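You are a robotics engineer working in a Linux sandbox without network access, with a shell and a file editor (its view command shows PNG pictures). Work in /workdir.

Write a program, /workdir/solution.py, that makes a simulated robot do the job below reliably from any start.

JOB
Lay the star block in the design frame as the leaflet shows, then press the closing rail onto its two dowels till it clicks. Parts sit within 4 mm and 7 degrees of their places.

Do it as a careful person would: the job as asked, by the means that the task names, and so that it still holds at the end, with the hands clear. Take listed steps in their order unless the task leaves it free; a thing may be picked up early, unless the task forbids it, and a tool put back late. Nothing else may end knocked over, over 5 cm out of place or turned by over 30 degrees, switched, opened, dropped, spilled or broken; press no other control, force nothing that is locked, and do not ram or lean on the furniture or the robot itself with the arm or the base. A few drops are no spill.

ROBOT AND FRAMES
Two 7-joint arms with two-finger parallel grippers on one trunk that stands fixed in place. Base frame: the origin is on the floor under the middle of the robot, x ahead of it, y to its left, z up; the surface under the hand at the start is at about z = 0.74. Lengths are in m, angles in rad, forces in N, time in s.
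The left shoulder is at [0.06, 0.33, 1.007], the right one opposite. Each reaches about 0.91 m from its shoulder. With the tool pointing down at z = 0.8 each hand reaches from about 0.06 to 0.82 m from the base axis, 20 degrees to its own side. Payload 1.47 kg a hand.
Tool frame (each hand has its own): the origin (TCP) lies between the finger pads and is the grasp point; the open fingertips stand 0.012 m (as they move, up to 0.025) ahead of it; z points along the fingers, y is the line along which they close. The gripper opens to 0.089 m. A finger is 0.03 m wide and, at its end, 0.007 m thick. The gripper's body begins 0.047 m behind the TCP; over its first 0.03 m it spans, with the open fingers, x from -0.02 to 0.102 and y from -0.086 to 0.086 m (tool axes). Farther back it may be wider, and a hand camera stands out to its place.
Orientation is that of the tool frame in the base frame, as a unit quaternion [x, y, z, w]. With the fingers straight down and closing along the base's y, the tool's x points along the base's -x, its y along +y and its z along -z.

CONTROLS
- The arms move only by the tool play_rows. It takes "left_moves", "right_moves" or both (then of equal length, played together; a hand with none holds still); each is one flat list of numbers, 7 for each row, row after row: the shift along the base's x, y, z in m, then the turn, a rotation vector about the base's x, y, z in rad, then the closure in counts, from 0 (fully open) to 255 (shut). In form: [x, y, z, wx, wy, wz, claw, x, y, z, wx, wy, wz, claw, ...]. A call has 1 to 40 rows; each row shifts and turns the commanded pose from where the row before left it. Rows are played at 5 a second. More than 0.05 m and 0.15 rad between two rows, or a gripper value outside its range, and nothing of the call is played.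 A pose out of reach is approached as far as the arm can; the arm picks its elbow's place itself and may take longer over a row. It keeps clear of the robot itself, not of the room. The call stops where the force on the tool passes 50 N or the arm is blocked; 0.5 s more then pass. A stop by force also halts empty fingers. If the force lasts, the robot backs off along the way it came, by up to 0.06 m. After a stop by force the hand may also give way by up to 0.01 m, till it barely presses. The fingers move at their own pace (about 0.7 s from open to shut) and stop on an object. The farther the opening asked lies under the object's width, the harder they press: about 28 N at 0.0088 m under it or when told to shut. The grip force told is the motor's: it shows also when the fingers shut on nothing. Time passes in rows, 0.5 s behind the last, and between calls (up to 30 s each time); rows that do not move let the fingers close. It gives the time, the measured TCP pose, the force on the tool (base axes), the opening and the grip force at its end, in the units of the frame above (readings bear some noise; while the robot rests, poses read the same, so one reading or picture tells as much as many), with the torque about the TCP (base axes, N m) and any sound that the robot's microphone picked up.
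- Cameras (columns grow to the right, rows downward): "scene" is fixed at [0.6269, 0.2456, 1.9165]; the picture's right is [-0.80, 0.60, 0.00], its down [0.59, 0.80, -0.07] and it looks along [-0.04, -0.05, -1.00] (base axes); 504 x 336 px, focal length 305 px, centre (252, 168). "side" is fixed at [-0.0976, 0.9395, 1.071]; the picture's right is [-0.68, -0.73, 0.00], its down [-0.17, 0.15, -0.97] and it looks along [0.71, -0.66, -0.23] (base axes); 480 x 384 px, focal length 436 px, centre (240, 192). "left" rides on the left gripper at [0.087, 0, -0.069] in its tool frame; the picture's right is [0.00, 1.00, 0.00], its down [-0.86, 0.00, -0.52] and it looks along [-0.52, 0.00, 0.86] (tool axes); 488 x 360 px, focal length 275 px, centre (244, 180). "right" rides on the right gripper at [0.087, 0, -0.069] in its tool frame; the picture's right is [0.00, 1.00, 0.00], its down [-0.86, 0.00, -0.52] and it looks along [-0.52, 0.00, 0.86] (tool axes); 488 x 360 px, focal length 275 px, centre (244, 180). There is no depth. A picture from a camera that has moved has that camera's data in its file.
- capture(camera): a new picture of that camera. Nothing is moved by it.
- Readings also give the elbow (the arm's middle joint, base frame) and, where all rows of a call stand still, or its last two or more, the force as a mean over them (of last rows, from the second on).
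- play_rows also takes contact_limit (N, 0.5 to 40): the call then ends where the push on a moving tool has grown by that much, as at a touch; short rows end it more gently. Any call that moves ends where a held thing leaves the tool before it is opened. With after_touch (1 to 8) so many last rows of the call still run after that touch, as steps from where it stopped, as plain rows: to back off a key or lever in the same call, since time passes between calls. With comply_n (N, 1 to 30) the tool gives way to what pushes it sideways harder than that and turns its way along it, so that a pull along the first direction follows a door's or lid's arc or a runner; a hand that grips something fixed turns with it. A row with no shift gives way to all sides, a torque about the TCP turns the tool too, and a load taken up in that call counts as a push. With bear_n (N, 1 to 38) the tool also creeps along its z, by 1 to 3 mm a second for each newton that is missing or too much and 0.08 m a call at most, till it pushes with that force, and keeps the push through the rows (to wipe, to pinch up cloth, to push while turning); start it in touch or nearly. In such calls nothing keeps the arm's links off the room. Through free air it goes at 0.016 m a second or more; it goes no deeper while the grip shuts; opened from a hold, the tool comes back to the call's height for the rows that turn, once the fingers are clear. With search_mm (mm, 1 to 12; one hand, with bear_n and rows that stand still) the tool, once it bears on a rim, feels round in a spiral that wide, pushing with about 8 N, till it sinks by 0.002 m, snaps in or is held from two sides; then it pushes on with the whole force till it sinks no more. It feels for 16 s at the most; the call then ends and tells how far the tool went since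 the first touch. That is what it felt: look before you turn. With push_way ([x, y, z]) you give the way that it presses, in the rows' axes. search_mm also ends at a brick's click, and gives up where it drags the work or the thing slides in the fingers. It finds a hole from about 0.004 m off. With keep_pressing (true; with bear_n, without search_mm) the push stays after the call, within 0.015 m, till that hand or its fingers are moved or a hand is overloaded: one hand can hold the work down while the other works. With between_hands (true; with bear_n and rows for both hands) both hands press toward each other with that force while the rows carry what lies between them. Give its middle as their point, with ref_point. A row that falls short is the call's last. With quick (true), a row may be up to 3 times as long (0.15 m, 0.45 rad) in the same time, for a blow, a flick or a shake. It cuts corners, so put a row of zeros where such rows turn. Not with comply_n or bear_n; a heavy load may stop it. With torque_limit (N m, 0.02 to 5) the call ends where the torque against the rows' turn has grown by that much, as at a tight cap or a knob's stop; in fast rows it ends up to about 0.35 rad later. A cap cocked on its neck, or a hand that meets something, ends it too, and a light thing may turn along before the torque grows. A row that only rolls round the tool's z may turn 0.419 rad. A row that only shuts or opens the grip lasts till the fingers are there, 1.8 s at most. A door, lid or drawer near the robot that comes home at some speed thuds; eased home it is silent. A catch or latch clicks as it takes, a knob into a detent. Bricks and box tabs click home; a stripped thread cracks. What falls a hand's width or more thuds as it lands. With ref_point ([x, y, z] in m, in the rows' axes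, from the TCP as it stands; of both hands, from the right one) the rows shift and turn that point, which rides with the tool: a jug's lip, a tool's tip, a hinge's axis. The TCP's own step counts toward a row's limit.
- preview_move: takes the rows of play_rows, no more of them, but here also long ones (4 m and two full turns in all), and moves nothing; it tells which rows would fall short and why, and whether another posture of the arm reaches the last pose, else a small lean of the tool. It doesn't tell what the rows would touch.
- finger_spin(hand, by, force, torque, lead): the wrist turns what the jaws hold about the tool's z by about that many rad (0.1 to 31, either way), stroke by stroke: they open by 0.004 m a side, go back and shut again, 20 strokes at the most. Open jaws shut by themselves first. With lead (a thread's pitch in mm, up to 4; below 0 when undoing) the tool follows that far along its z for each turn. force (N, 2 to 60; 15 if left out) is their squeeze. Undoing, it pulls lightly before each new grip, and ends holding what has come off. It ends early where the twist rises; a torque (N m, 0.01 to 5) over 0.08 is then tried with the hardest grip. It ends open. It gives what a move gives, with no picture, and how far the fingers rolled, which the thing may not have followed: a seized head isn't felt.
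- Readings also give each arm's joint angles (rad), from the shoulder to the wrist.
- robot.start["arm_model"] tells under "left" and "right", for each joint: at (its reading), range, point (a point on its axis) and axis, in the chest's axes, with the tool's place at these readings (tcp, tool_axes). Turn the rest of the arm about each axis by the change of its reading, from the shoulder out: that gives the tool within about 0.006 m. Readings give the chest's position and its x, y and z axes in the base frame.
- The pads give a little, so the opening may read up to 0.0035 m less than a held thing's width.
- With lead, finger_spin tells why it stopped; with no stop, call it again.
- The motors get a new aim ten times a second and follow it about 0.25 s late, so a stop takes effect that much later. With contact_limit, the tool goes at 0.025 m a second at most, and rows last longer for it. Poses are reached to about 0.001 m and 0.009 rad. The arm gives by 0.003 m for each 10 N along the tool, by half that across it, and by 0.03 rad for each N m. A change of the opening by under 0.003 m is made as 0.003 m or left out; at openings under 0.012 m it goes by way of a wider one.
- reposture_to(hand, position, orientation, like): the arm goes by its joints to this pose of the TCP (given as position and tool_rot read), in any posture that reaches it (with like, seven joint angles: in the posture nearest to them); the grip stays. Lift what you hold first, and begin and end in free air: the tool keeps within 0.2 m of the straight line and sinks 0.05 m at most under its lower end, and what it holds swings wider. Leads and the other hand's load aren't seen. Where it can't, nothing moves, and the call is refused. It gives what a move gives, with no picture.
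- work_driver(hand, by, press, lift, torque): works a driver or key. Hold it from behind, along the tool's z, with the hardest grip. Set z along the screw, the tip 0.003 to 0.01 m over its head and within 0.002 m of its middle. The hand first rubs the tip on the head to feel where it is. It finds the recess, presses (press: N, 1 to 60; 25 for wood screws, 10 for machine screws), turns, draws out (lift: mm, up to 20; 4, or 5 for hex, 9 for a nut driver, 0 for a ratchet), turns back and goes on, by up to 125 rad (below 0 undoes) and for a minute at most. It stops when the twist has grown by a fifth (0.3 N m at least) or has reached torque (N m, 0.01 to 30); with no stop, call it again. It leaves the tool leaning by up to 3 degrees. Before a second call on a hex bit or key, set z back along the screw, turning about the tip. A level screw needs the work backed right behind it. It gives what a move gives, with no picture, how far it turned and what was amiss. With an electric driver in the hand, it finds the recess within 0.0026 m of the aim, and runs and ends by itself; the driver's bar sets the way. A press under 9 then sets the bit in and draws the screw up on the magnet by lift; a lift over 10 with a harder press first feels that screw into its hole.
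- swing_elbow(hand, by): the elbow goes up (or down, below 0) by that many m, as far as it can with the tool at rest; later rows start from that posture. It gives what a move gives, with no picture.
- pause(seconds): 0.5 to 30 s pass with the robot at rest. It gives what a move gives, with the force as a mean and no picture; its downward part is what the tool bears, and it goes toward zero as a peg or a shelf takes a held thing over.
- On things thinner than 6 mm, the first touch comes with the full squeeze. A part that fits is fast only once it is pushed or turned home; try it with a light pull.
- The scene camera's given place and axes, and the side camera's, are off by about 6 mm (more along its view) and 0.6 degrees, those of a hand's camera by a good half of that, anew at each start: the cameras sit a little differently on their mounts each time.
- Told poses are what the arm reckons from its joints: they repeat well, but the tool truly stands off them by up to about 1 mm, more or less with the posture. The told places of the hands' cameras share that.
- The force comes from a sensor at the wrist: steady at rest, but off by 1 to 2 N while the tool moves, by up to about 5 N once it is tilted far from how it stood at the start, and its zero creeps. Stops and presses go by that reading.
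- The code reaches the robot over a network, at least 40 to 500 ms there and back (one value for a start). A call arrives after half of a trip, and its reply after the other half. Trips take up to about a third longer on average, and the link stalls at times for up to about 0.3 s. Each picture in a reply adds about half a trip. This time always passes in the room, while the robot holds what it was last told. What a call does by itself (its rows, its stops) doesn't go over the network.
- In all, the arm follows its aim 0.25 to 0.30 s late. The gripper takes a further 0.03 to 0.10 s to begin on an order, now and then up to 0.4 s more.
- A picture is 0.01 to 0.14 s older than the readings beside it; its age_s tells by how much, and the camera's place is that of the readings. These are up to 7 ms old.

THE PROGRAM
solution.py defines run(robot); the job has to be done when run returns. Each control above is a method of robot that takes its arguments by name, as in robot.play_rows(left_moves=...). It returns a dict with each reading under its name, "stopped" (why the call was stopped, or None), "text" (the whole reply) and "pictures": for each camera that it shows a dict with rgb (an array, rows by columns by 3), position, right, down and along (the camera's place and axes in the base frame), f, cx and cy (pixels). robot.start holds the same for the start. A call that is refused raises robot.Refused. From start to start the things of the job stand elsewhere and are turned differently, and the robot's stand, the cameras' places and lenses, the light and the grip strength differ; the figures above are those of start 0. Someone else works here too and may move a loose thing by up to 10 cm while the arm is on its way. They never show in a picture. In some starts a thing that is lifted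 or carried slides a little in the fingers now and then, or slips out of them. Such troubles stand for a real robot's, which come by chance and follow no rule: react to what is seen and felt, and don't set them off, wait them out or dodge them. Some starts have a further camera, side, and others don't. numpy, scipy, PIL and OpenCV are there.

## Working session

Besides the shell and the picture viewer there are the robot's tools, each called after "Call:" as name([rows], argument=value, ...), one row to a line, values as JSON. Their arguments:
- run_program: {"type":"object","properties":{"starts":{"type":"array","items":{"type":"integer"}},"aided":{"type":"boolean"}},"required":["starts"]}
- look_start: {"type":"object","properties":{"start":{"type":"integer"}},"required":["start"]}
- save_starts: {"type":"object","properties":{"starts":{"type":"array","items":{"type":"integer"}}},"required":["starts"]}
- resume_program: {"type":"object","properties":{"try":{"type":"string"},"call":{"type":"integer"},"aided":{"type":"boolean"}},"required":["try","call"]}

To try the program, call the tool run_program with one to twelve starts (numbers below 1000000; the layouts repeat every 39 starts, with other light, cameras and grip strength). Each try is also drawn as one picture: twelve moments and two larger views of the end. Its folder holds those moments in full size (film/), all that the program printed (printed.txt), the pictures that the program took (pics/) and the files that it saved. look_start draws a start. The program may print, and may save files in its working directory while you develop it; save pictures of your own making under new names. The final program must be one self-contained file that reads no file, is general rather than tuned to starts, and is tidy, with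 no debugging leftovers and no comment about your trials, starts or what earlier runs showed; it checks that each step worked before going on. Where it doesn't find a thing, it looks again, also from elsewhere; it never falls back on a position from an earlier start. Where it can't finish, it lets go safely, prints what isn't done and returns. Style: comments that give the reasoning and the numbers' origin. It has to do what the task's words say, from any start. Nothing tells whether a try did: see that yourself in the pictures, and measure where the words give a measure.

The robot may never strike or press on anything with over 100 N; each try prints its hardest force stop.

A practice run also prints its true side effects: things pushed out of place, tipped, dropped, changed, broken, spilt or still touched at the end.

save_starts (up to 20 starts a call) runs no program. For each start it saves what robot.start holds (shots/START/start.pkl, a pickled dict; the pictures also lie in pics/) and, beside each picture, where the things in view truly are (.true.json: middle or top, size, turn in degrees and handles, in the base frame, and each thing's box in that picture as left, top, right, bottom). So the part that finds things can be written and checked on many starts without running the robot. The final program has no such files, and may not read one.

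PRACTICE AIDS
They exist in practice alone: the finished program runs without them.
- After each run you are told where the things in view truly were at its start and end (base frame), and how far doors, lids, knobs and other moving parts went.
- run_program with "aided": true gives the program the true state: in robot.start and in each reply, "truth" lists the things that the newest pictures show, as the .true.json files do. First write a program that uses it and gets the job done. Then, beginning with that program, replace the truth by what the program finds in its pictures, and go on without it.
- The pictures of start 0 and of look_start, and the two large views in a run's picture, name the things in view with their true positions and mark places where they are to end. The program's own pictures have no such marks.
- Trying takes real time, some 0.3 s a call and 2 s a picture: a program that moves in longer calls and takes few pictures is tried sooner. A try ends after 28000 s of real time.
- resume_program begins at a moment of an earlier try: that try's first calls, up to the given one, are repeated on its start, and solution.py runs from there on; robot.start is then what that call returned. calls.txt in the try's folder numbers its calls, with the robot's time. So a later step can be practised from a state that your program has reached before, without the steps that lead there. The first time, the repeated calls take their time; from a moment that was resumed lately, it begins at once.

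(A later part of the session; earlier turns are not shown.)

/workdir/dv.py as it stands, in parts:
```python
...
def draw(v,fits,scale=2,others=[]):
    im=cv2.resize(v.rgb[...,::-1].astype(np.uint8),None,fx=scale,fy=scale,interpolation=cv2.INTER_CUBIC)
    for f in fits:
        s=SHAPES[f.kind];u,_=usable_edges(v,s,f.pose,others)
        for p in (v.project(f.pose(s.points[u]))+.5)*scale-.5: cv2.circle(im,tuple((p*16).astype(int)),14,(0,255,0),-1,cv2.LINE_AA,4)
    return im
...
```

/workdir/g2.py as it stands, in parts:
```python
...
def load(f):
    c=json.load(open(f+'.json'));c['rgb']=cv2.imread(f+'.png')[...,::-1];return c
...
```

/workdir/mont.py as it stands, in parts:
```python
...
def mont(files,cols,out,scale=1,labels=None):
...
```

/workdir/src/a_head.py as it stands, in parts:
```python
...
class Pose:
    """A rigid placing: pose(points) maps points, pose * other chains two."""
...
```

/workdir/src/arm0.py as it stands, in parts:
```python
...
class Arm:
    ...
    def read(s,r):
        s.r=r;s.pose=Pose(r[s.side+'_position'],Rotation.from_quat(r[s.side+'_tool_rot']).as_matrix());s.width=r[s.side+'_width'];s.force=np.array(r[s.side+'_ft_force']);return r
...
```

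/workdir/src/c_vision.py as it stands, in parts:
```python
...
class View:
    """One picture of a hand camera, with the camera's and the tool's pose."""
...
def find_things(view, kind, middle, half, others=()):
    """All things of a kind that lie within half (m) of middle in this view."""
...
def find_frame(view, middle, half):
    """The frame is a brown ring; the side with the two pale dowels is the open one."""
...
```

```bash
cd /workdir && cat src/c_vision.py
```

```text
# ---------------------------------------------------------------- pictures

def ramp(x, zero, one):
    return np.clip((x - zero) / (one - zero), 0, 1)


def band(x, low, high, soft):
    return ramp(x, low - soft, low + soft) * ramp(x, high + soft, high - soft)


# Likeness (0 to 1) of a pixel to each material, from its warmth (log R/B),
# greenness (log G over the mean of R and B) and log brightness, all taken
# relative to the table top, which cancels the camera's cast and exposure.
COLOURS = {
    "blue": lambda w, g, b: ramp(w, -0.39, -0.52),
    "yellow": lambda w, g, b: ramp(w, 0.40, 0.65) * ramp(g, 0.04, 0.14),
    "red": lambda w, g, b: ramp(g, -0.085, -0.15),
    "white": lambda w, g, b: band(w, -0.31, -0.11, 0.04) * band(g, -0.08, 0.005, 0.02) * ramp(b, -0.36, -0.14),
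    "rail": lambda w, g, b: band(w, 0.075, 0.55, 0.04) * band(g, -0.03, 0.12, 0.015),
    "frame": lambda w, g, b: ramp(w, 0.0, 0.08) * band(g, -0.12, -0.025, 0.015) * ramp(b, -0.2, -0.35),
    "table": lambda w, g, b: band(w, -0.08, 0.07, 0.02) * band(g, -0.035, 0.035, 0.01) * ramp(b, -0.6, -0.4),
}


def finger_prisms(opening):
    """The fingers and, behind them, the linkage and the palm, in the tool frame."""
    tip = fingertip(opening)
    prisms = []
    for s in (1, -1):
        for reach, thick, wide in ((0, 7 * MM, 15 * MM), (19 * MM, 12 * MM, 16 * MM), (48 * MM, 35 * MM, 19 * MM)):
            y0, y1 = sorted((s * opening / 2, s * (opening / 2 + thick)))
            prisms.append(Prism(rect(-wide, wide, y0, y1), -0.07, tip - reach))
    return prisms


def fingertip(opening):
    """The tips ride on 55 mm links: 25 mm ahead of the TCP at 18 mm opening, 12 mm at full."""
    return np.sqrt(0.055 ** 2 - (opening / 2 - 0.009) ** 2) - 0.030


class View:
    """One picture of a hand camera, with the camera's and the tool's pose."""

    def __init__(self, picture, mount, opening, table_colour=None):
        self.rgb = picture["rgb"].astype(np.float32)
        self.f = picture["f"]
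        self.centre = np.array([picture["cx"], picture["cy"]]) - 0.5   # in array indices
        u, _, vt = np.linalg.svd(np.array([picture[k] for k in ("right", "down", "along")]).T)
        self.told = Pose(picture["position"], u @ vt)
        self.tool = self.told * CAMERA.inv()
        self.camera = self.told * mount
        self.fingers = finger_prisms(opening)
        log = np.log(cv2.GaussianBlur(self.rgb, (0, 0), 0.8) + 4)
        tone = np.dstack([log[..., 0] - log[..., 2], log[..., 1] - log[..., ::2].mean(2), log.mean(2)])
        self.table_colour = self.find_table_colour(tone, table_colour)
        self.tone = tone - self.table_colour
        self.maps = {}

    @staticmethod
    def find_table_colour(tone, known):
        """The commonest beige; once that is known, only beige close to it counts."""
        pixels = tone[::3, ::3].reshape(-1, 3)
        pixels = pixels[pixels[:, 2] > 4.3]
        if known is None:
            beige = pixels[(np.abs(pixels[:, 0] - 0.3) < 0.17) & (np.abs(pixels[:, 1] - 0.04) < 0.07)]
            known = np.median(beige if len(beige) else pixels, 0)
        for _ in range(2):
            like = pixels[(np.abs(pixels[:, :2] - known[:2]) < [0.05, 0.025]).all(1)]
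            if len(like) > 600:
                known = np.r_[np.median(like[:, :2], 0), np.percentile(like[:, 2], 60)]
        return known

    def colour(self, kind):
        if kind not in self.maps:
            self.maps[kind] = COLOURS[kind](*self.tone.transpose(2, 0, 1)).astype(np.float32)
        return self.maps[kind]

    def project(self, points):
        q = (points - self.camera.p) @ self.camera.R
        return self.centre + self.f * q[..., :2] / np.maximum(q[..., 2:], 1e-3)

    def sees(self, points, others=()):
        """Which points are in the picture and not behind the fingers or the (shape, pose) others."""
        uv = self.project(points)
        seen = ((uv > 3) & (uv < np.array(self.rgb.shape[1::-1]) - 4)).all(1)
        for prisms, pose in [(self.fingers, self.tool)] + [(s.prisms, p) for s, p in others]:
            back = pose.inv()
            margin = 2.5 * MM if prisms is self.fingers else 0.6 * MM
            for prism in prisms:
                seen[seen] = ~prism.hides(back(points[seen]), back(self.camera.p), margin)
        return seen

    def sample(self, image, uv):
        flat_uv = uv.reshape(len(uv), -1, 2).astype(np.float32)
        values = cv2.remap(image, flat_uv, None, cv2.INTER_LINEAR, borderMode=cv2.BORDER_REPLICATE)
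        return values.reshape(*uv.shape[:-1], -1)


# ---------------------------------------------------------------- fitting shapes to edges

def usable_edges(view, shape, pose, others):
    """Samples that show as an edge of their own, and which of them outline the shape."""
    eye = pose.inv()(view.camera.p)
    sight = eye - shape.points
    distance = np.linalg.norm(sight, axis=1)
    # The width in pixels at which each sample's side face shows; below 0 it is turned away.
    side = (sight * shape.normals).sum(1) / distance ** 2 * np.abs(shape.rise) * view.f
    upper, lower = shape.rise < 0, shape.rise > 0
    usable = (shape.rise == 0) | (side > 2.5) | (upper & (side < 0.6))
    usable &= view.sees(pose(shape.points), others)
    for prism in shape.prisms:
        usable[usable] = ~prism.hides(shape.points[usable], eye, -0.3 * MM)
    return usable, np.where(side > 2.5, lower, upper)


def find_edges(view, shape, pose, chosen, reach, kind=None):
    """Looks across each chosen sample, up to reach (m), for its edge in the picture.

    With a kind, the edge is where that colour ends; without, it is the nearest
    strong step, or the dark line. Gives pixel, normal and whether it was found.
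    """
    points = pose(shape.points[chosen])
    uv = view.project(points)
    along = view.project(points + 1.2 * MM * shape.directions[chosen] @ pose.R.T) - uv
    across = along[:, ::-1] * [1, -1] / (np.linalg.norm(along, axis=1)[:, None] + 1e-9)
    reach = max(2.0, reach * view.f / np.linalg.norm(points.mean(0) - view.camera.p))
    steps = np.arange(-int(2 * reach) - 6, int(2 * reach) + 7) / 2
    grid = (uv[:, None, None] + across[:, None, None] * steps[:, None, None]
            + along[:, None, None] * np.linspace(-1, 1, 5)[:, None])
    profile = view.sample(view.colour(kind) if kind else view.rgb, grid).mean(2)
    score = np.zeros(profile.shape[:2])
    if kind:
        score[:, 4:-4] = 40 * (profile[:, :-8, 0] + profile[:, 2:-6, 0]
                               - profile[:, 6:-2, 0] - profile[:, 8:, 0]) / 2
        score *= -1   # an anticlockwise outline appears clockwise: `across` points inward
    else:
        score[:, 2:-2] = np.linalg.norm(profile[:, 4:] - profile[:, :-4], axis=2)
        line = shape.rise[chosen] == 0
        light = profile[line].sum(2)
        score[line] = np.pad(np.minimum(light[:, 6:], light[:, :-6]) - light[:, 3:-3], ((0, 0), (3, 3)))
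    peak = (score >= np.roll(score, 1, 1)) & (score > np.roll(score, -1, 1)) & (np.abs(steps) <= reach)
    best = (score * peak * np.exp(-0.5 * (steps / reach) ** 2)).argmax(1).clip(1, len(steps) - 2)
    k = np.arange(len(best))
    a, b, c = score[k, best - 1], score[k, best], score[k, best + 1]
    offset = steps[best] + 0.25 * (a - c) / np.minimum(a - 2 * b + c, -1e-6)
    return uv + across * offset[:, None], across, peak[k, best] & (b > 9)


def edge_errors(view, points, pixels, across):
    """Distances (px) of projected points from their edges, and their gradients by the points."""
    q = (points - view.camera.p) @ view.camera.R
    errors = ((view.project(points) - pixels) * across).sum(1)
    slope = np.c_[across, -(across * q[:, :2]).sum(1) / q[:, 2]] * view.f / q[:, 2:]
    return errors, slope @ view.camera.R.T


class Fit:
    """A thing's pose in a picture, and how well the picture bears it out."""

    def __init__(self, view, kind, pose, others):
        shape = SHAPES[kind]
        self.kind, self.pose = kind, pose
        usable, rim = usable_edges(view, shape, pose, others)
        self.support = self.colour = self.knob = self.hits = 0.0
        self.share = (usable & rim & shape.on_body).sum() / (rim & shape.on_body).sum()
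        if usable.sum() < 8:
            return
        pixels, across, found = find_edges(view, shape, pose, usable, 0.0)
        errors = edge_errors(view, pose(shape.points[usable]), pixels, across)[0]
        agree = found * np.exp(-0.5 * (errors / 0.8) ** 2)
        self.hits, self.support = agree.sum(), agree.mean()
        self.colour = self.likeness(view, kind, pose(shape.face), [(shape, pose.shifted(-MM * pose.R[:, 2]))] + others)
        self.knob = self.likeness(view, "rail", pose(at_height(disc(4 * MM), KNOB_TOP)), others)

    @staticmethod
    def likeness(view, kind, points, others):
        points = points[view.sees(points, others)]
        return view.sample(view.colour(kind), view.project(points)).mean() if len(points) else 0.0

    def __repr__(self):
        return "%s %s yaw %.1f tilt %.1f sup %.2f col %.2f knob %.2f share %.2f hits %d" % (
            self.kind, (self.pose.p * 1e3).round(1), self.pose.yaw / DEG, self.pose.tilt / DEG,
            self.support, self.colour, self.knob, self.share, self.hits)


def fit(view, kind, guess, spread, others=(), reach=0.0, prior=None, axes=None):
    """Moves a shape from a guess until its edges lie on the picture's.

    spread gives how far it may lie from the prior (the guess, if none is given):
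    three shifts (mm) and three turns (degrees) along axes (the base's, if none).
    A reach (m) first draws the outline onto the thing's colour from that far off.
    """
    shape, others = SHAPES[kind], list(others)
    prior = prior or guess
    axes = np.eye(3) if axes is None else axes
    stiffness = np.kron(np.eye(2), axes.T) / (np.array(spread) * np.repeat([MM, DEG], 3))[:, None]
    pivot = np.array([0, 0, shape.prisms[-1].z1 * 0.75])   # where the fingers hold it
    stages = [(r, kind) for r in (reach, reach, reach / 2, reach / 3) if r]
    stages += [(r, None) for r in ((4 * MM, 3 * MM, 2 * MM) if kind == "frame" else ()) + (1.5 * MM, MM, 0.0)]
    pose = guess
    for stage_reach, colour in stages:
        usable, rim = usable_edges(view, shape, pose, others)
        if colour:   # a white patch's shaded sides are not white: its top face is the outline
            usable &= shape.on_body & (shape.rise < 0 if kind == "white" else rim)
        if usable.sum() < 8:
            break
        pixels, across, found = find_edges(view, shape, pose, usable, stage_reach, colour)
        scale = max(0.5, 0.4 * stage_reach * view.f / np.linalg.norm(pose.p - view.camera.p))
        for _ in range(3):
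            points, centre = pose(shape.points[usable]), pose(pivot)
            errors, slope = edge_errors(view, points, pixels, across)
            weights = found / (1 + (errors / scale) ** 2) ** 2 / (2 * scale) ** 2
            J = np.c_[slope, np.cross(points - centre, slope)]
            off = np.r_[centre - prior(pivot), rotvec(pose.R @ prior.R.T)]
            step = -np.linalg.solve(J.T @ (J * weights[:, None]) + stiffness.T @ stiffness,
                                    J.T @ (weights * errors) + stiffness.T @ stiffness @ off)
            R = rot(step[3:]) @ pose.R
            pose = Pose(centre + step[:3] - R @ pivot, R)
    return Fit(view, kind, pose, others)


# ---------------------------------------------------------------- searching the table

PIXEL = 2 * MM   # of the top-down maps


class TopDown:
    """A grid on a level plane, onto which a view's colour maps are laid."""

    def __init__(self, view, middle, half, z, others=()):
        self.view, self.z = view, z
        steps = np.arange(-half, half, PIXEL)
        self.xy = np.dstack(np.meshgrid(middle[0] + steps, middle[1] + steps, indexing="ij"))
        points = at_height(self.xy.reshape(-1, 2), z)
        self.uv = view.project(points).reshape(self.xy.shape)
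        coarse = self.xy[::3, ::3]
        seen = view.sees(at_height(coarse.reshape(-1, 2), z), others).reshape(coarse.shape[:2])
        self.seen = np.kron(seen, np.ones((3, 3), np.float32))[:len(steps), :len(steps)]

    def colour(self, kind):
        return self.view.sample(self.view.colour(kind), self.uv)[..., 0] * self.seen

    def matches(self, kind, template, radius, yaws, least):
        """Best places for template(points) -> (where the colour is, where it is not)."""
        image = self.colour(kind)
        if image.sum() < 50:
            return []
        steps = np.arange(-int(radius / PIXEL), int(radius / PIXEL) + 1) * PIXEL
        grid = np.dstack(np.meshgrid(steps, steps, indexing="ij"))
        scores = []
        for yaw in yaws:
            inside, around = template(grid @ rot_z(yaw)[:2, :2])
            kernel = (inside / inside.sum() - around / around.sum()).astype(np.float32)
            scores.append(cv2.filter2D(image, -1, kernel, borderType=cv2.BORDER_CONSTANT))
        best, which = np.max(scores, 0), np.argmax(scores, 0)
        peaks = np.argwhere((best > least) & (best == cv2.dilate(best, np.ones((17, 17)))))
        peaks = sorted(map(tuple, peaks), key=lambda ij: -best[ij])
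        return [(best[ij], *self.xy[ij], yaws[which[ij]]) for ij in peaks[:8]]


LYING = (30, 30, 8, 15, 15, 30)   # spread of a thing that lies loose, perhaps on a board's edge


def plausible(found):
    """Edges, colour and, on a patch, the wooden knob must all be there."""
    knob = found.kind == "rail" or found.knob > 0.4
    lies = found.pose.tilt < 50 * DEG and -0.008 < found.pose.p[2] - TABLE_Z < 0.045
    return knob and lies and found.support > 0.5 and found.colour > 0.55 and found.share > 0.55


def find_things(view, kind, middle, half, others=()):
    """All things of a kind that lie within half (m) of middle in this view."""
    shape = SHAPES[kind]

    def template(points):
        out = beyond(shape.outline, points)
        inside = ramp(out, 0, -2 * MM)
        if kind != "rail":
            inside = inside * (np.linalg.norm(points, axis=-1) > 9 * MM)
        return inside, band(out, 3 * MM, 9 * MM, MM)

    z = TABLE_Z + 0.004   # between the table and the 8 mm boards
    yaws = np.arange(0, 360 / shape.symmetry, 3 if kind == "rail" else 10) * DEG
    plane = TopDown(view, middle, half, z + shape.top, others)
    things = []
    for _, x, y, yaw in plane.matches(kind, template, shape.radius + 0.012, yaws, 0.3):
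        found = fit(view, kind, flat(x, y, z, yaw), LYING, others, 7 * MM)
        if plausible(found) and all(np.linalg.norm(found.pose.p - t.pose.p) > 0.025 for t in things):
            things.append(found)
        elif DEBUG: print('    rejected %.2f' % _, found)
    return things


ON_TABLE = (20, 20, 1, 0.05, 0.05, 10)   # spread of the frame, which stands flat


def find_frame(view, middle, half):
    """The frame is a brown ring; the side with the two pale dowels is the open one."""
    def template(points):
        out = np.abs(points).max(-1)
        return band(out, INNER, OUTER, MM), band(out, 0.08, 0.09, MM) + band(out, 0.124, 0.134, MM)

    z = TABLE_Z + FLOOR_HEIGHT
    plane = TopDown(view, middle, half, z + 0.004)
    for _, x, y, yaw in plane.matches("frame", template, 0.19, np.arange(0, 90, 3) * DEG, 0.25)[:1]:
        fits = [fit(view, "frame", flat(x, y, z, yaw + k * np.pi / 2), ON_TABLE) for k in range(4)]
        dowels = at_height(np.array([[DOWEL_X, DOWEL_Y], [DOWEL_X, -DOWEL_Y]]), DOWEL_HEIGHT)
        return max(fits, key=lambda f: f.support + f.likeness(view, "rail", f.pose(dowels), []))
    return None
```

```bash
cd /workdir && cat src/arm0.py e.py dv.py t1.py st.py mont.py kin.py
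```

```text
CAMERA=np.array([0.087,0,-0.069])
FLIP=np.diag([1.,-1,-1])
def tool_axes(heading,pitch=0.0): return rot_z(heading)@FLIP@rot([0,pitch,0])
class Arm:
    def __init__(s,robot,side):
        s.robot,s.side=robot,side;s.shoulder=np.array(robot.start['chest position'])+robot.start['arm_model'][side]['point'][0];s.claw=0;s.read(robot.start);s.aim=s.pose
    def read(s,r):
        s.r=r;s.pose=Pose(r[s.side+'_position'],Rotation.from_quat(r[s.side+'_tool_rot']).as_matrix());s.width=r[s.side+'_width'];s.force=np.array(r[s.side+'_ft_force']);return r
    def bearing(s,p): return np.arctan2(p[1]-s.shoulder[1],p[0]-s.shoulder[0])
    def twist(s,P): return wrap(P.yaw-s.bearing(P.p))
    def stretch(s,P):
        v=P([0,0,-.247])-s.shoulder;a=v@P.R[:,2];return np.hypot(a,np.sqrt(v@v-a*a)-.076)
    def path(s,a,b):
        turn=s.twist(b)+s.bearing(b.p)-s.twist(a)-s.bearing(a.p);rest=rotvec(rot_z(-turn)@b.R@a.R.T)
        n=int(max(np.linalg.norm(b.p-a.p)/.045,np.hypot(turn,np.linalg.norm(rest))/.14))+1
        return [Pose(a.p+t*(b.p-a.p),rot_z(t*turn)@rot(t*rest)@a.R) for t in np.arange(1,n+1)/n]
    def go(s,*goals,settle=2,**k):
        way=[s.aim]
        for g in goals: way+=s.path(way[-1],g)
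        rows=[[*(b.p-a.p),*rotvec(b.R@a.R.T),s.claw] for a,b in zip(way,way[1:])]+[[0]*6+[s.claw]]*settle
        for i in range(0,len(rows),40): r=s.read(s.robot.play_rows(**{s.side+'_moves':[float(x) for row in rows[i:i+40] for x in row]},**k))
        e=s.pose.p-way[-1].p;s.aim=way[-1]
        if r['stopped'] or np.linalg.norm(e)>.002: s.aim=s.pose;print(s.side,'OFF',way[-1].p.round(3),(e*1e3).round(1),r['stopped'],r[s.side+'_joint angles'],[l for l in r['text'].split('\n') if 'reach' in l],round(s.stretch(way[-1]),3))
        return r
import pickle,time
def run(robot):
    L,R=Arm(robot,'left'),Arm(robot,'right');shots=[];T={};t0=time.time()
    def note(r):
        for t in r.get('truth') or []: T[(t['name'],tuple(t['centre']))]=t
    note(robot.start)
    def look(a,tag):
        r=robot.capture(camera=a.side);note(r);c=dict(r['pictures'][a.side]);c.update(tag=tag,side=a.side,width=a.width,tp=a.pose.p,tR=a.pose.R,q=a.r[a.side+'_joint angles']);shots.append(c)
    def above(a,x,y,z=1.18):
        Rm=tool_axes(a.bearing([x,y]),31*DEG);return Pose(np.array([x,y,z])-Rm@CAMERA,Rm)
    def park(a):
        p=np.array([.33,np.sign(a.shoulder[1])*.56,1.05]);a.go(Pose(p,tool_axes(a.bearing(p))),settle=0)
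    def hover(a,p,h,twist):
        for pitch in range(0,60,5):
            Rm=rot_z(a.bearing(p))@rot([0,-pitch*DEG,0])@tool_axes(twist if pitch<25 else 0)
            if max(a.stretch(Pose(p-Rm[:,2]*k,Rm)) for k in(0,h))<.64: break
        return Pose(p-Rm[:,2]*h,Rm)
    def visit(a,p,hs,twist,tag):
        g=hover(a,p,hs[0],twist);z=max(g.p[2],.88)
        a.go(Pose([*a.aim.p[:2],max(z,a.aim.p[2])],a.aim.R),g.shifted([0,0,z-g.p[2]]),g);look(a,tag)
        for h in hs[1:]: a.go(g.shifted(g.R[:,2]*(hs[0]-h)));look(a,tag+'2')
    def pieces(a):
        n=0
        for t in list(T.values()):
            if ('patch' in t['name'] or 'rail' in t['name']) and (a is L)==('triangle' not in t['name']):
                p=np.array(t['centre'])
                if t.get('tilt') or 'rail' in t['name'] or np.linalg.norm((p-a.shoulder)[:2])>.74 or p[0]<.33: visit(a,p,(.11,.055),np.random.uniform(-.7,.7),t['name'])
    def cal(a):
        f=np.array([t for t in T.values() if 'frame' in t['name']][0]['centre']);v=(f-a.shoulder)*[1,1,0];d=np.linalg.norm(v)
        for tw,h in((-120,.17),(0,.22),(120,.17),(60,.10)): visit(a,f-v/d*max(0,d-.66),(h,),tw*DEG,'cal')
    L.claw=R.claw=170
    park(R)
    for x,y in((.42,.22),(.50,.60),(.72,.40)): L.go(above(L,x,y));look(L,'survey')
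    cal(L);pieces(L);L.go(L.aim.shifted([-.05,0,.1]));park(L)
    for x,y in((.42,-.22),(.75,-.18)): R.go(above(R,x,y));look(R,'survey')
    cal(R);pieces(R)
    pickle.dump((shots,list(T.values())),open('shots.pkl','wb'));print('real',time.time()-t0)
import pickle,glob,time,sys
exec(''.join(open(f).read() for f in ['src/a_head.py','src/b_shapes.py','src/c_vision.py']))
from mont import mont
np.set_printoptions(suppress=True,linewidth=200,precision=3)
def draw(v,fits,scale=2,others=[]):
    im=cv2.resize(v.rgb[...,::-1].astype(np.uint8),None,fx=scale,fy=scale,interpolation=cv2.INTER_CUBIC)
    for f in fits:
        s=SHAPES[f.kind];u,_=usable_edges(v,s,f.pose,others)
        for p in (v.project(f.pose(s.points[u]))+.5)*scale-.5: cv2.circle(im,tuple((p*16).astype(int)),14,(0,255,0),-1,cv2.LINE_AA,4)
    return im
def tpose(t):
    k=t['name'].split()[0];k={'closing':'rail','design':'frame'}.get(k,k)
    if k not in SHAPES: return None,None
    P=flat(*t['centre'],t['yaw']*DEG)
    if SHAPES[k] is TRIANGLE: P=P.shifted(P.R@[-.0122,-.0122,0])
    return k,P
exec(open('dv.py').read())
ims=[]
for s,i in((14,0),(14,2),(18,2),(23,2)):
    S,T=pickle.load(open(f'runs/007_start{s}/shots.pkl','rb'))
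    S=[c for c in S if c['tag']=='survey']
    if s==14 and i==0: i=4
    v=View(S[i],Pose(),S[i]['width']);print(v.table_colour)
    pal={'blue':(255,80,0),'yellow':(0,255,255),'red':(0,0,255),'white':(255,255,255),'rail':(0,140,255),'frame':(120,0,120),'table':(0,60,0)}
    m=sum(v.colour(k)[...,None]*np.array(c) for k,c in pal.items()).clip(0,255).astype(np.uint8)
    yy,xx=np.mgrid[0:360,0:488];P=v.camera(np.stack([(xx-243.5)/v.f,(yy-179.5)/v.f,xx*0+1],-1).reshape(-1,3)*.3)
    im=v.rgb[...,::-1].astype(np.uint8).copy();e=cv2.Canny((~v.sees(P)).reshape(360,488).astype(np.uint8)*255,50,100);im[e>0]=(0,255,0)
    ims+=[im,m]
mont(ims,4,'v/a.png',1)
import json,glob,pickle,numpy as np
def truth(s):
    out={}
    for f in glob.glob(f'shots/{s}/pics/*.true.json'):
        for t in json.load(open(f))['things']:
            out[(t['name'],tuple(t['centre']))]=t
    return list(out.values())
if __name__=='__main__':
  for s in range(39):
    T=truth(s)
    d=pickle.load(open(f'shots/{s}/start.pkl','rb'))
    fr=[t for t in T if t['name']=='design frame'][0]
    r=[t for t in T if t['name']=='closing rail']
    from collections import Counter
    c=Counter(t['name'].split()[0] for t in T)
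    print(s,'frame',fr['centre'],fr['yaw'],'rail',[(x['centre'],x.get('yaw'),x.get('tilt')) for x in r],''.join(f'{k[0]}{v}' for k,v in sorted(c.items())),'tilts',[(t['name'][0],t.get('tilt')) for t in T if t.get('tilt') and 'patch' in t['name']],'side' in d['pictures'],d['left_position'],d['right_position'])
  names=Counter(t['name'] for s in range(39) for t in truth(s)); print(names)
  for n in names:
    P=np.array([t['centre'] for s in range(39) for t in truth(s) if t['name']==n]); print(n,P.min(0),P.max(0), set(tuple(t.get('size',())) for s in range(39) for t in truth(s) if t['name']==n))
import sys,cv2,numpy as np
def mont(files,cols,out,scale=1,labels=None):
    ims=[cv2.imread(f) if isinstance(f,str) else f for f in files]
    ims=[cv2.resize(i,None,fx=scale,fy=scale,interpolation=cv2.INTER_CUBIC) for i in ims]
    h=max(i.shape[0] for i in ims);w=max(i.shape[1] for i in ims)
    rows=(len(ims)+cols-1)//cols
    M=np.zeros((rows*h,cols*w,3),np.uint8)
    for k,i in enumerate(ims):
        if labels: cv2.putText(i,str(labels[k]),(4,16),0,0.55,(0,255,255),2)
        M[k//cols*h:k//cols*h+i.shape[0],k%cols*w:k%cols*w+i.shape[1]]=i
    cv2.imwrite(out,M)
if __name__=='__main__':
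    mont(sys.argv[4:],int(sys.argv[2]),sys.argv[1],float(sys.argv[3]))
import pickle,numpy as np
from scipy.spatial.transform import Rotation as Rot
d=pickle.load(open('shots/0/start.pkl','rb'))
def fk(m,q):
    R=np.eye(3);t=np.zeros(3);pts=[]
    for a,p,ax,qq in zip(m['at'],m['point'],m['axis'],q):
        pts.append(R@p+t)
        Q=Rot.from_rotvec(np.array(ax)/np.linalg.norm(ax)*(qq-a)).as_matrix()
        t=t+R@(p-Q@p);R=R@Q
    return R@m['tcp']+t,R@np.array(m['tool_axes']).T,np.array(pts)
if __name__=='__main__':
  for h in('left','right'):
    m=d['arm_model'][h]
    p,R,pts=fk(m,np.zeros(7));print(h,p.round(4),'\n',R.round(3),'\n',pts.round(4))
    for q4 in(-0.05,0,0.1,0.2,0.3,0.4,0.5,0.6,0.8,1,2,2.5,3):
        q=np.zeros(7);q[3]=q4;pts=fk(m,q)[2];print(q4,np.linalg.norm(pts[4]-pts[0]).round(4),end='; ')
    print()
```

View /workdir/start0/pics/000_scene.png

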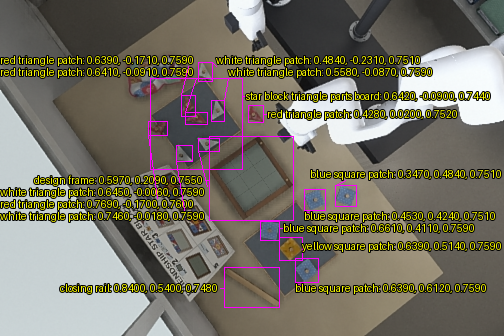

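View /workdir/start0/pics/000_side.png

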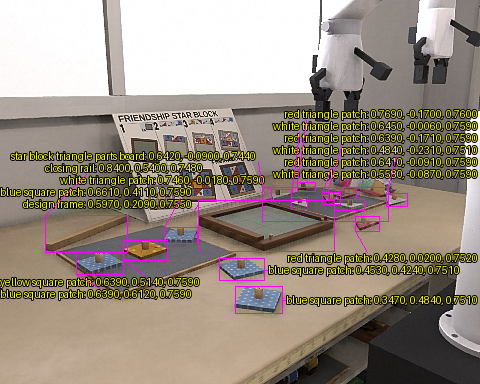

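```bash
cd /workdir && cat > t2.py <<'EOF'
exec(open('dv.py').read())
DEBUG=True
S,T=pickle.load(open(f'runs/007_start14/shots.pkl','rb'))
print([(c['tag'],c['side']) for c in S])
for t in T: print(t)
ims=[]
for c in [c for c in S if c['tag']=='survey']:
    t0=time.time();v=View(c,Pose(),c['width']);fits=[]
    for k in (('blue','yellow','rail') if c['side']=='left' else ('red','white')):
        fs=find_things(v,k,v.camera.p,0.40);fits+=fs
        for f in fs: print(f)
    if c['side']=='left':
        f=find_frame(v,v.camera.p,.4)
        if f: print(f);fits.append(f)
    print('time',time.time()-t0);ims.append(draw(v,fits,1.5))
mont(ims,2,'v/a.png')
EOF
python t2.py
```

```text
[('survey', 'left'), ('survey', 'left'), ('survey', 'left'), ('cal', 'left'), ('cal', 'left'), ('cal', 'left'), ('cal', 'left'), ('closing rail', 'left'), ('closing rail2', 'left'), ('survey', 'right'), ('survey', 'right'), ('cal', 'right'), ('cal', 'right'), ('cal', 'right'), ('cal', 'right'), ('red triangle patch', 'right'), ('red triangle patch2', 'right'), ('white triangle patch', 'right'), ('white triangle patch2', 'right'), ('red triangle patch', 'right'), ('red triangle patch2', 'right'), ('white triangle patch', 'right'), ('white triangle patch2', 'right')]
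{'name': 'design frame', 'centre': [0.645, 0.065, 0.755], 'size': [0.232, 0.232, 0.031], 'yaw': -91.0, 'tilt': 0, 'foot_top_z': [0.74, 0.771]}
{'name': 'yellow square patch', 'centre': [0.646, 0.367, 0.759], 'size': [0.062, 0.062, 0.023], 'yaw': -80.0, 'tilt': 0, 'foot_top_z': [0.748, 0.771]}
{'name': 'blue square patch', 'centre': [0.472, 0.356, 0.751], 'size': [0.062, 0.062, 0.023], 'yaw': 177.0, 'tilt': 0, 'foot_top_z': [0.74, 0.763]}
{'name': 'red triangle patch', 'centre': [0.487, -0.125, 0.759], 'size': [0.06, 0.06, 0.023], 'yaw': -122.0, 'tilt': 14, 'foot_top_z': [0.74, 0.778]}
{'name': 'white triangle patch', 'centre': [0.545, -0.221, 0.759], 'size': [0.06, 0.06, 0.023], 'yaw': -95.0, 'tilt': 0, 'foot_top_z': [0.748, 0.771]}
{'name': 'blue square patch', 'centre': [0.441, 0.234, 0.751], 'size': [0.062, 0.062, 0.023], 'yaw': 124.0, 'tilt': 0, 'foot_top_z': [0.74, 0.763]}
{'name': 'red triangle patch', 'centre': [0.628, -0.226, 0.759], 'size': [0.06, 0.06, 0.023], 'yaw': 1.0, 'tilt': 0, 'foot_top_z': [0.748, 0.771]}
{'name': 'white triangle patch', 'centre': [0.609, -0.359, 0.759], 'size': [0.06, 0.06, 0.023], 'yaw': 12.0, 'tilt': 15, 'foot_top_z': [0.74, 0.777]}
{'name': 'blue square patch', 'centre': [0.62, 0.483, 0.759], 'size': [0.062, 0.062, 0.023], 'yaw': 27.0, 'tilt': 0, 'foot_top_z': [0.748, 0.771]}
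{'name': 'red triangle patch', 'centre': [0.709, -0.355, 0.759], 'size': [0.06, 0.06, 0.023], 'yaw': -120.0, 'tilt': 0, 'foot_top_z': [0.748, 0.771]}
{'name': 'white triangle patch', 'centre': [0.633, -0.141, 0.759], 'size': [0.06, 0.06, 0.023], 'yaw': 176.0, 'tilt': 0, 'foot_top_z': [0.748, 0.771]}
{'name': 'blue square patch', 'centre': [0.668, 0.275, 0.759], 'size': [0.062, 0.062, 0.023], 'yaw': -68.0, 'tilt': 0, 'foot_top_z': [0.748, 0.771]}
{'name': 'red triangle patch', 'centre': [0.832, -0.212, 0.752], 'size': [0.06, 0.06, 0.023], 'yaw': 31.0, 'tilt': 0, 'foot_top_z': [0.74, 0.763]}
{'name': 'white triangle patch', 'centre': [0.468, -0.309, 0.758], 'size': [0.06, 0.06, 0.023], 'yaw': -142.0, 'tilt': 13, 'foot_top_z': [0.74, 0.776]}
{'name': 'closing rail', 'centre': [0.735, 0.378, 0.756], 'size': [0.232, 0.02, 0.016], 'yaw': -83.0, 'tilt': 0, 'foot_top_z': [0.748, 0.764]}
{'name': 'star block triangle parts board', 'centre': [0.629, -0.225, 0.744], 'size': [0.26, 0.26, 0.008], 'yaw': -92.0, 'tilt': 0, 'foot_top_z': [0.74, 0.748]}
{'name': 'doll quilt', 'centre': [0.641, -0.482, 0.759], 'corners': [[0.569, -0.525, 0.747], [0.725, -0.597, 0.741], [0.779, -0.468, 0.741], [0.572, -0.403, 0.747]], 'top_z': 0.81, 'own_corners': [[0.617, -0.524, 0.741], [0.552, -0.471, 0.741], [0.773, -0.482, 0.741], [0.725, -0.597, 0.741]], 'lies_open': 0.26}
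{'name': 'star block square parts board', 'centre': [0.646, 0.367, 0.744], 'size': [0.26, 0.26, 0.008], 'yaw': -83.0, 'tilt': 0, 'foot_top_z': [0.74, 0.748]}
{'name': 'leaflet', 'centre': [0.928, 0.064, 0.873], 'size': [0.42, 0.193, 0.265], 'yaw': -89.0, 'tilt': 0, 'foot_top_z': [0.74, 1.005]}
blue [440.7 234.1 739.9] yaw 34.3 tilt 0.4 sup 0.96 col 0.96 knob 0.59 share 1.00 hits 88
blue [471.3 353.7 743.5] yaw -2.0 tilt 7.0 sup 0.76 col 0.96 knob 0.65 share 1.00 hits 65
blue [666.9 274.5 747.3] yaw 22.3 tilt 0.1 sup 0.98 col 0.97 knob 0.67 share 0.75 hits 74
blue [620.8 482.  747. ] yaw 28.4 tilt 3.3 sup 0.88 col 0.97 knob 0.42 share 0.75 hits 67
yellow [644.7 365.6 748.4] yaw 9.5 tilt 0.8 sup 0.98 col 0.94 knob 1.00 share 0.75 hits 75
    rejected 0.38 rail [510.1 335.4 743.9] yaw 96.7 tilt 0.3 sup 0.88 col 0.33 knob 0.47 share 0.53 hits 75
    rejected 0.38 rail [508.1 352.7 743.9] yaw 96.8 tilt 0.7 sup 0.91 col 0.33 knob 0.47 share 0.53 hits 78
rail [733.9 379.5 746.8] yaw 96.3 tilt 1.8 sup 0.99 col 1.00 knob 0.90 share 0.70 hits 170
frame [643.4  64.  756.6] yaw -1.9 tilt 0.0 sup 0.90 col 0.00 knob 0.00 share nan hits 193
time 1.0747463703155518
    rejected 0.67 blue [664.4 281.2 747.7] yaw 22.0 tilt 4.9 sup 0.80 col 0.99 knob 0.79 share 0.37 hits 31
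blue [619.1 483.4 748. ] yaw 27.4 tilt 0.9 sup 0.96 col 0.96 knob 0.65 share 0.75 hits 70
blue [471.6 358.5 741.2] yaw -3.2 tilt 0.6 sup 0.96 col 0.97 knob 0.59 share 0.59 hits 61
yellow [644.6 367.8 747.5] yaw 10.1 tilt 0.9 sup 0.98 col 0.95 knob 0.99 share 0.75 hits 74
    rejected 0.74 rail [728.7 400.6 751.6] yaw 96.7 tilt 0.8 sup 0.91 col 0.94 knob 1.00 share 0.83 hits 179
    rejected 0.31 rail [527.8 351.8 743.6] yaw 96.7 tilt 3.0 sup 0.49 col 0.14 knob 0.00 share 1.00 hits 81
    rejected 0.31 rail [524.2 373.9 743.5] yaw 96.6 tilt 0.9 sup 0.51 col 0.14 knob 0.00 share 1.00 hits 82
rail [726.6 420.  751.3] yaw 96.2 tilt 1.2 sup 0.83 col 0.86 knob 1.00 share 0.89 hits 179
rail [731.3 380.4 751.1] yaw 97.3 tilt 1.6 sup 0.99 col 1.00 knob 1.00 share 0.79 hits 185
time 0.756746768951416
    rejected 0.86 blue [472.9 357.  739.9] yaw -2.7 tilt 0.9 sup 0.94 col 0.98 knob 0.43 share 0.54 hits 56
blue [667.7 275.6 747.3] yaw 21.7 tilt 1.9 sup 0.94 col 0.97 knob 0.78 share 0.59 hits 55
yellow [645.8 367.6 747.3] yaw 9.8 tilt 2.7 sup 0.96 col 0.94 knob 1.00 share 0.64 hits 57
    rejected 0.43 rail [647.6 186.7 742.7] yaw -5.6 tilt 7.8 sup 0.65 col 0.49 knob 0.74 share 0.85 hits 131
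    rejected 0.43 rail [654.1 187.8 744.7] yaw -4.3 tilt 5.0 sup 0.63 col 0.47 knob 0.72 share 0.88 hits 132
    rejected 0.43 rail [654.  187.7 744.5] yaw -3.9 tilt 4.2 sup 0.62 col 0.48 knob 0.71 share 0.88 hits 131
    rejected 0.43 rail [657.  186.8 743.2] yaw -4.4 tilt 5.2 sup 0.61 col 0.47 knob 0.80 share 0.89 hits 130
    rejected 0.43 rail [663.1 187.8 745. ] yaw -4.0 tilt 4.5 sup 0.60 col 0.45 knob 0.85 share 0.91 hits 131
    rejected 0.43 rail [663.1 187.9 745.3] yaw -3.8 tilt 4.0 sup 0.59 col 0.45 knob 0.85 share 0.91 hits 130
    rejected 0.43 rail [666.5 188.1 745.7] yaw -3.4 tilt 3.3 sup 0.59 col 0.45 knob 0.80 share 0.93 hits 131
rail [735.8 378.  744.5] yaw 96.6 tilt 0.7 sup 0.83 col 1.00 knob 1.00 share 1.00 hits 134
frame [643.8  66.1 758.2] yaw -91.6 tilt 0.0 sup 0.67 col 0.01 knob 0.00 share nan hits 179
time 1.0756137371063232
    rejected 0.87 red [ 622.  -237.1  744.1] yaw 5.0 tilt 10.3 sup 0.67 col 0.91 knob 0.04 share 0.71 hits 43
    rejected 0.79 red [ 721.7 -451.2  744.5] yaw 22.2 tilt 4.1 sup 0.49 col 0.96 knob 0.00 share 0.68 hits 30
    rejected 0.56 red [ 619.9 -465.1  743.9] yaw -129.0 tilt 3.2 sup 0.60 col 0.66 knob 0.00 share 0.71 hits 38
    rejected 0.35 red [ 598.4 -493.   744.3] yaw 101.0 tilt 3.0 sup 0.37 col 0.43 knob 0.00 share 0.54 hits 20
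    rejected 0.35 red [ 569.1 -469.3  743.8] yaw 7.3 tilt 5.3 sup 0.59 col 0.40 knob 0.00 share 0.58 hits 33
    rejected 0.33 red [ 597.8 -388.9  744.6] yaw -149.7 tilt 2.7 sup 0.48 col 0.32 knob 0.00 share 0.71 hits 31
red [ 484.8 -106.3  744.6] yaw -120.0 tilt 13.2 sup 0.94 col 0.99 knob 0.89 share 0.58 hits 51
red [ 707.2 -334.3  744.2] yaw -119.3 tilt 0.7 sup 0.86 col 0.99 knob 0.84 share 0.63 hits 51
    rejected 0.69 white [207.4 -31.3 744.1] yaw -37.8 tilt 1.5 sup 0.26 col 0.86 knob 0.00 share 0.57 hits 14
    rejected 0.69 white [ 219.4 -308.6  744.2] yaw 135.7 tilt 0.8 sup 0.52 col 0.95 knob 0.00 share 0.52 hits 25
    rejected 0.67 white [ 219.1 -266.4  744.1] yaw 135.0 tilt 1.1 sup 0.57 col 0.97 knob 0.00 share 0.35 hits 24
    rejected 0.63 white [ 690.4 -511.8  744.8] yaw 171.8 tilt 7.3 sup 0.42 col 0.96 knob 0.00 share 0.40 hits 17
white [ 472.1 -288.8  749.1] yaw -142.0 tilt 11.0 sup 0.99 col 0.98 knob 0.93 share 1.00 hits 80
white [ 536.  -203.8  745.4] yaw -93.9 tilt 3.7 sup 0.98 col 0.97 knob 0.92 share 0.71 hits 54
white [ 646.5 -124.4  745.7] yaw 176.9 tilt 1.1 sup 0.92 col 0.96 knob 0.77 share 0.58 hits 50
white [ 597.6 -364.2  744. ] yaw 11.9 tilt 3.7 sup 0.81 col 0.95 knob 0.99 share 0.71 hits 52
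time 0.7363247871398926
    rejected 0.86 red [ 616.8 -235.4  744.7] yaw 2.2 tilt 0.9 sup 0.93 col 0.99 knob 0.84 share 0.38 hits 38
    rejected 0.72 red [ 698.9 -454.4  743.6] yaw -10.7 tilt 6.5 sup 0.63 col 0.99 knob 0.00 share 0.58 hits 35
    rejected 0.54 red [880.7 -36.  743.9] yaw -134.6 tilt 6.4 sup 0.49 col 0.62 knob 0.00 share 0.58 hits 28
    rejected 0.50 red [878.3 -53.4 743.9] yaw 37.9 tilt 6.4 sup 0.37 col 0.66 knob 0.00 share 0.71 hits 23
    rejected 0.50 red [874.4 123.5 743.2] yaw -73.0 tilt 5.0 sup 0.46 col 0.53 knob 0.05 share 0.71 hits 30
red [ 827.8 -223.3  743.4] yaw 31.9 tilt 3.0 sup 0.89 col 0.99 knob 0.94 share 1.00 hits 66
red [ 704.3 -336.4  743.8] yaw -117.2 tilt 6.1 sup 0.72 col 0.98 knob 0.42 share 0.62 hits 41
red [ 739.6 -526.3  742.9] yaw -72.1 tilt 1.4 sup 0.55 col 0.60 knob 0.40 share 0.71 hits 35
    rejected 0.72 white [ 685.7 -520.6  744. ] yaw 65.8 tilt 3.7 sup 0.67 col 1.00 knob 0.00 share 0.57 hits 37
    rejected 0.70 white [845.9 197.3 744.4] yaw -89.4 tilt 1.1 sup 0.58 col 0.99 knob 0.43 share 0.54 hits 31
    rejected 0.68 white [ 659.2 -451.3  743.8] yaw 64.8 tilt 0.9 sup 0.55 col 0.79 knob 0.00 share 0.52 hits 28
    rejected 0.67 white [1080. -475.  744.] yaw 100.0 tilt 0.0 sup 0.00 col 1.00 knob 0.00 share 0.29 hits 0
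    rejected 0.67 white [1062.1 -478.8  744. ] yaw 9.3 tilt 0.0 sup 0.03 col 0.99 knob 0.00 share 0.58 hits 1
    rejected 0.66 white [ 861.6 -123.5  744.6] yaw -133.1 tilt 2.0 sup 0.34 col 0.97 knob 0.00 share 1.00 hits 26
    rejected 0.65 white [ 990.7 -107.5  744.2] yaw -128.4 tilt 1.7 sup 0.58 col 1.00 knob 0.00 share 0.54 hits 31
white [ 534.3 -204.8  744.8] yaw -94.4 tilt 0.6 sup 0.91 col 0.99 knob 0.58 share 0.58 hits 52
time 0.7318580150604248<string>:350: RuntimeWarning: invalid value encountered in scalar divide
```

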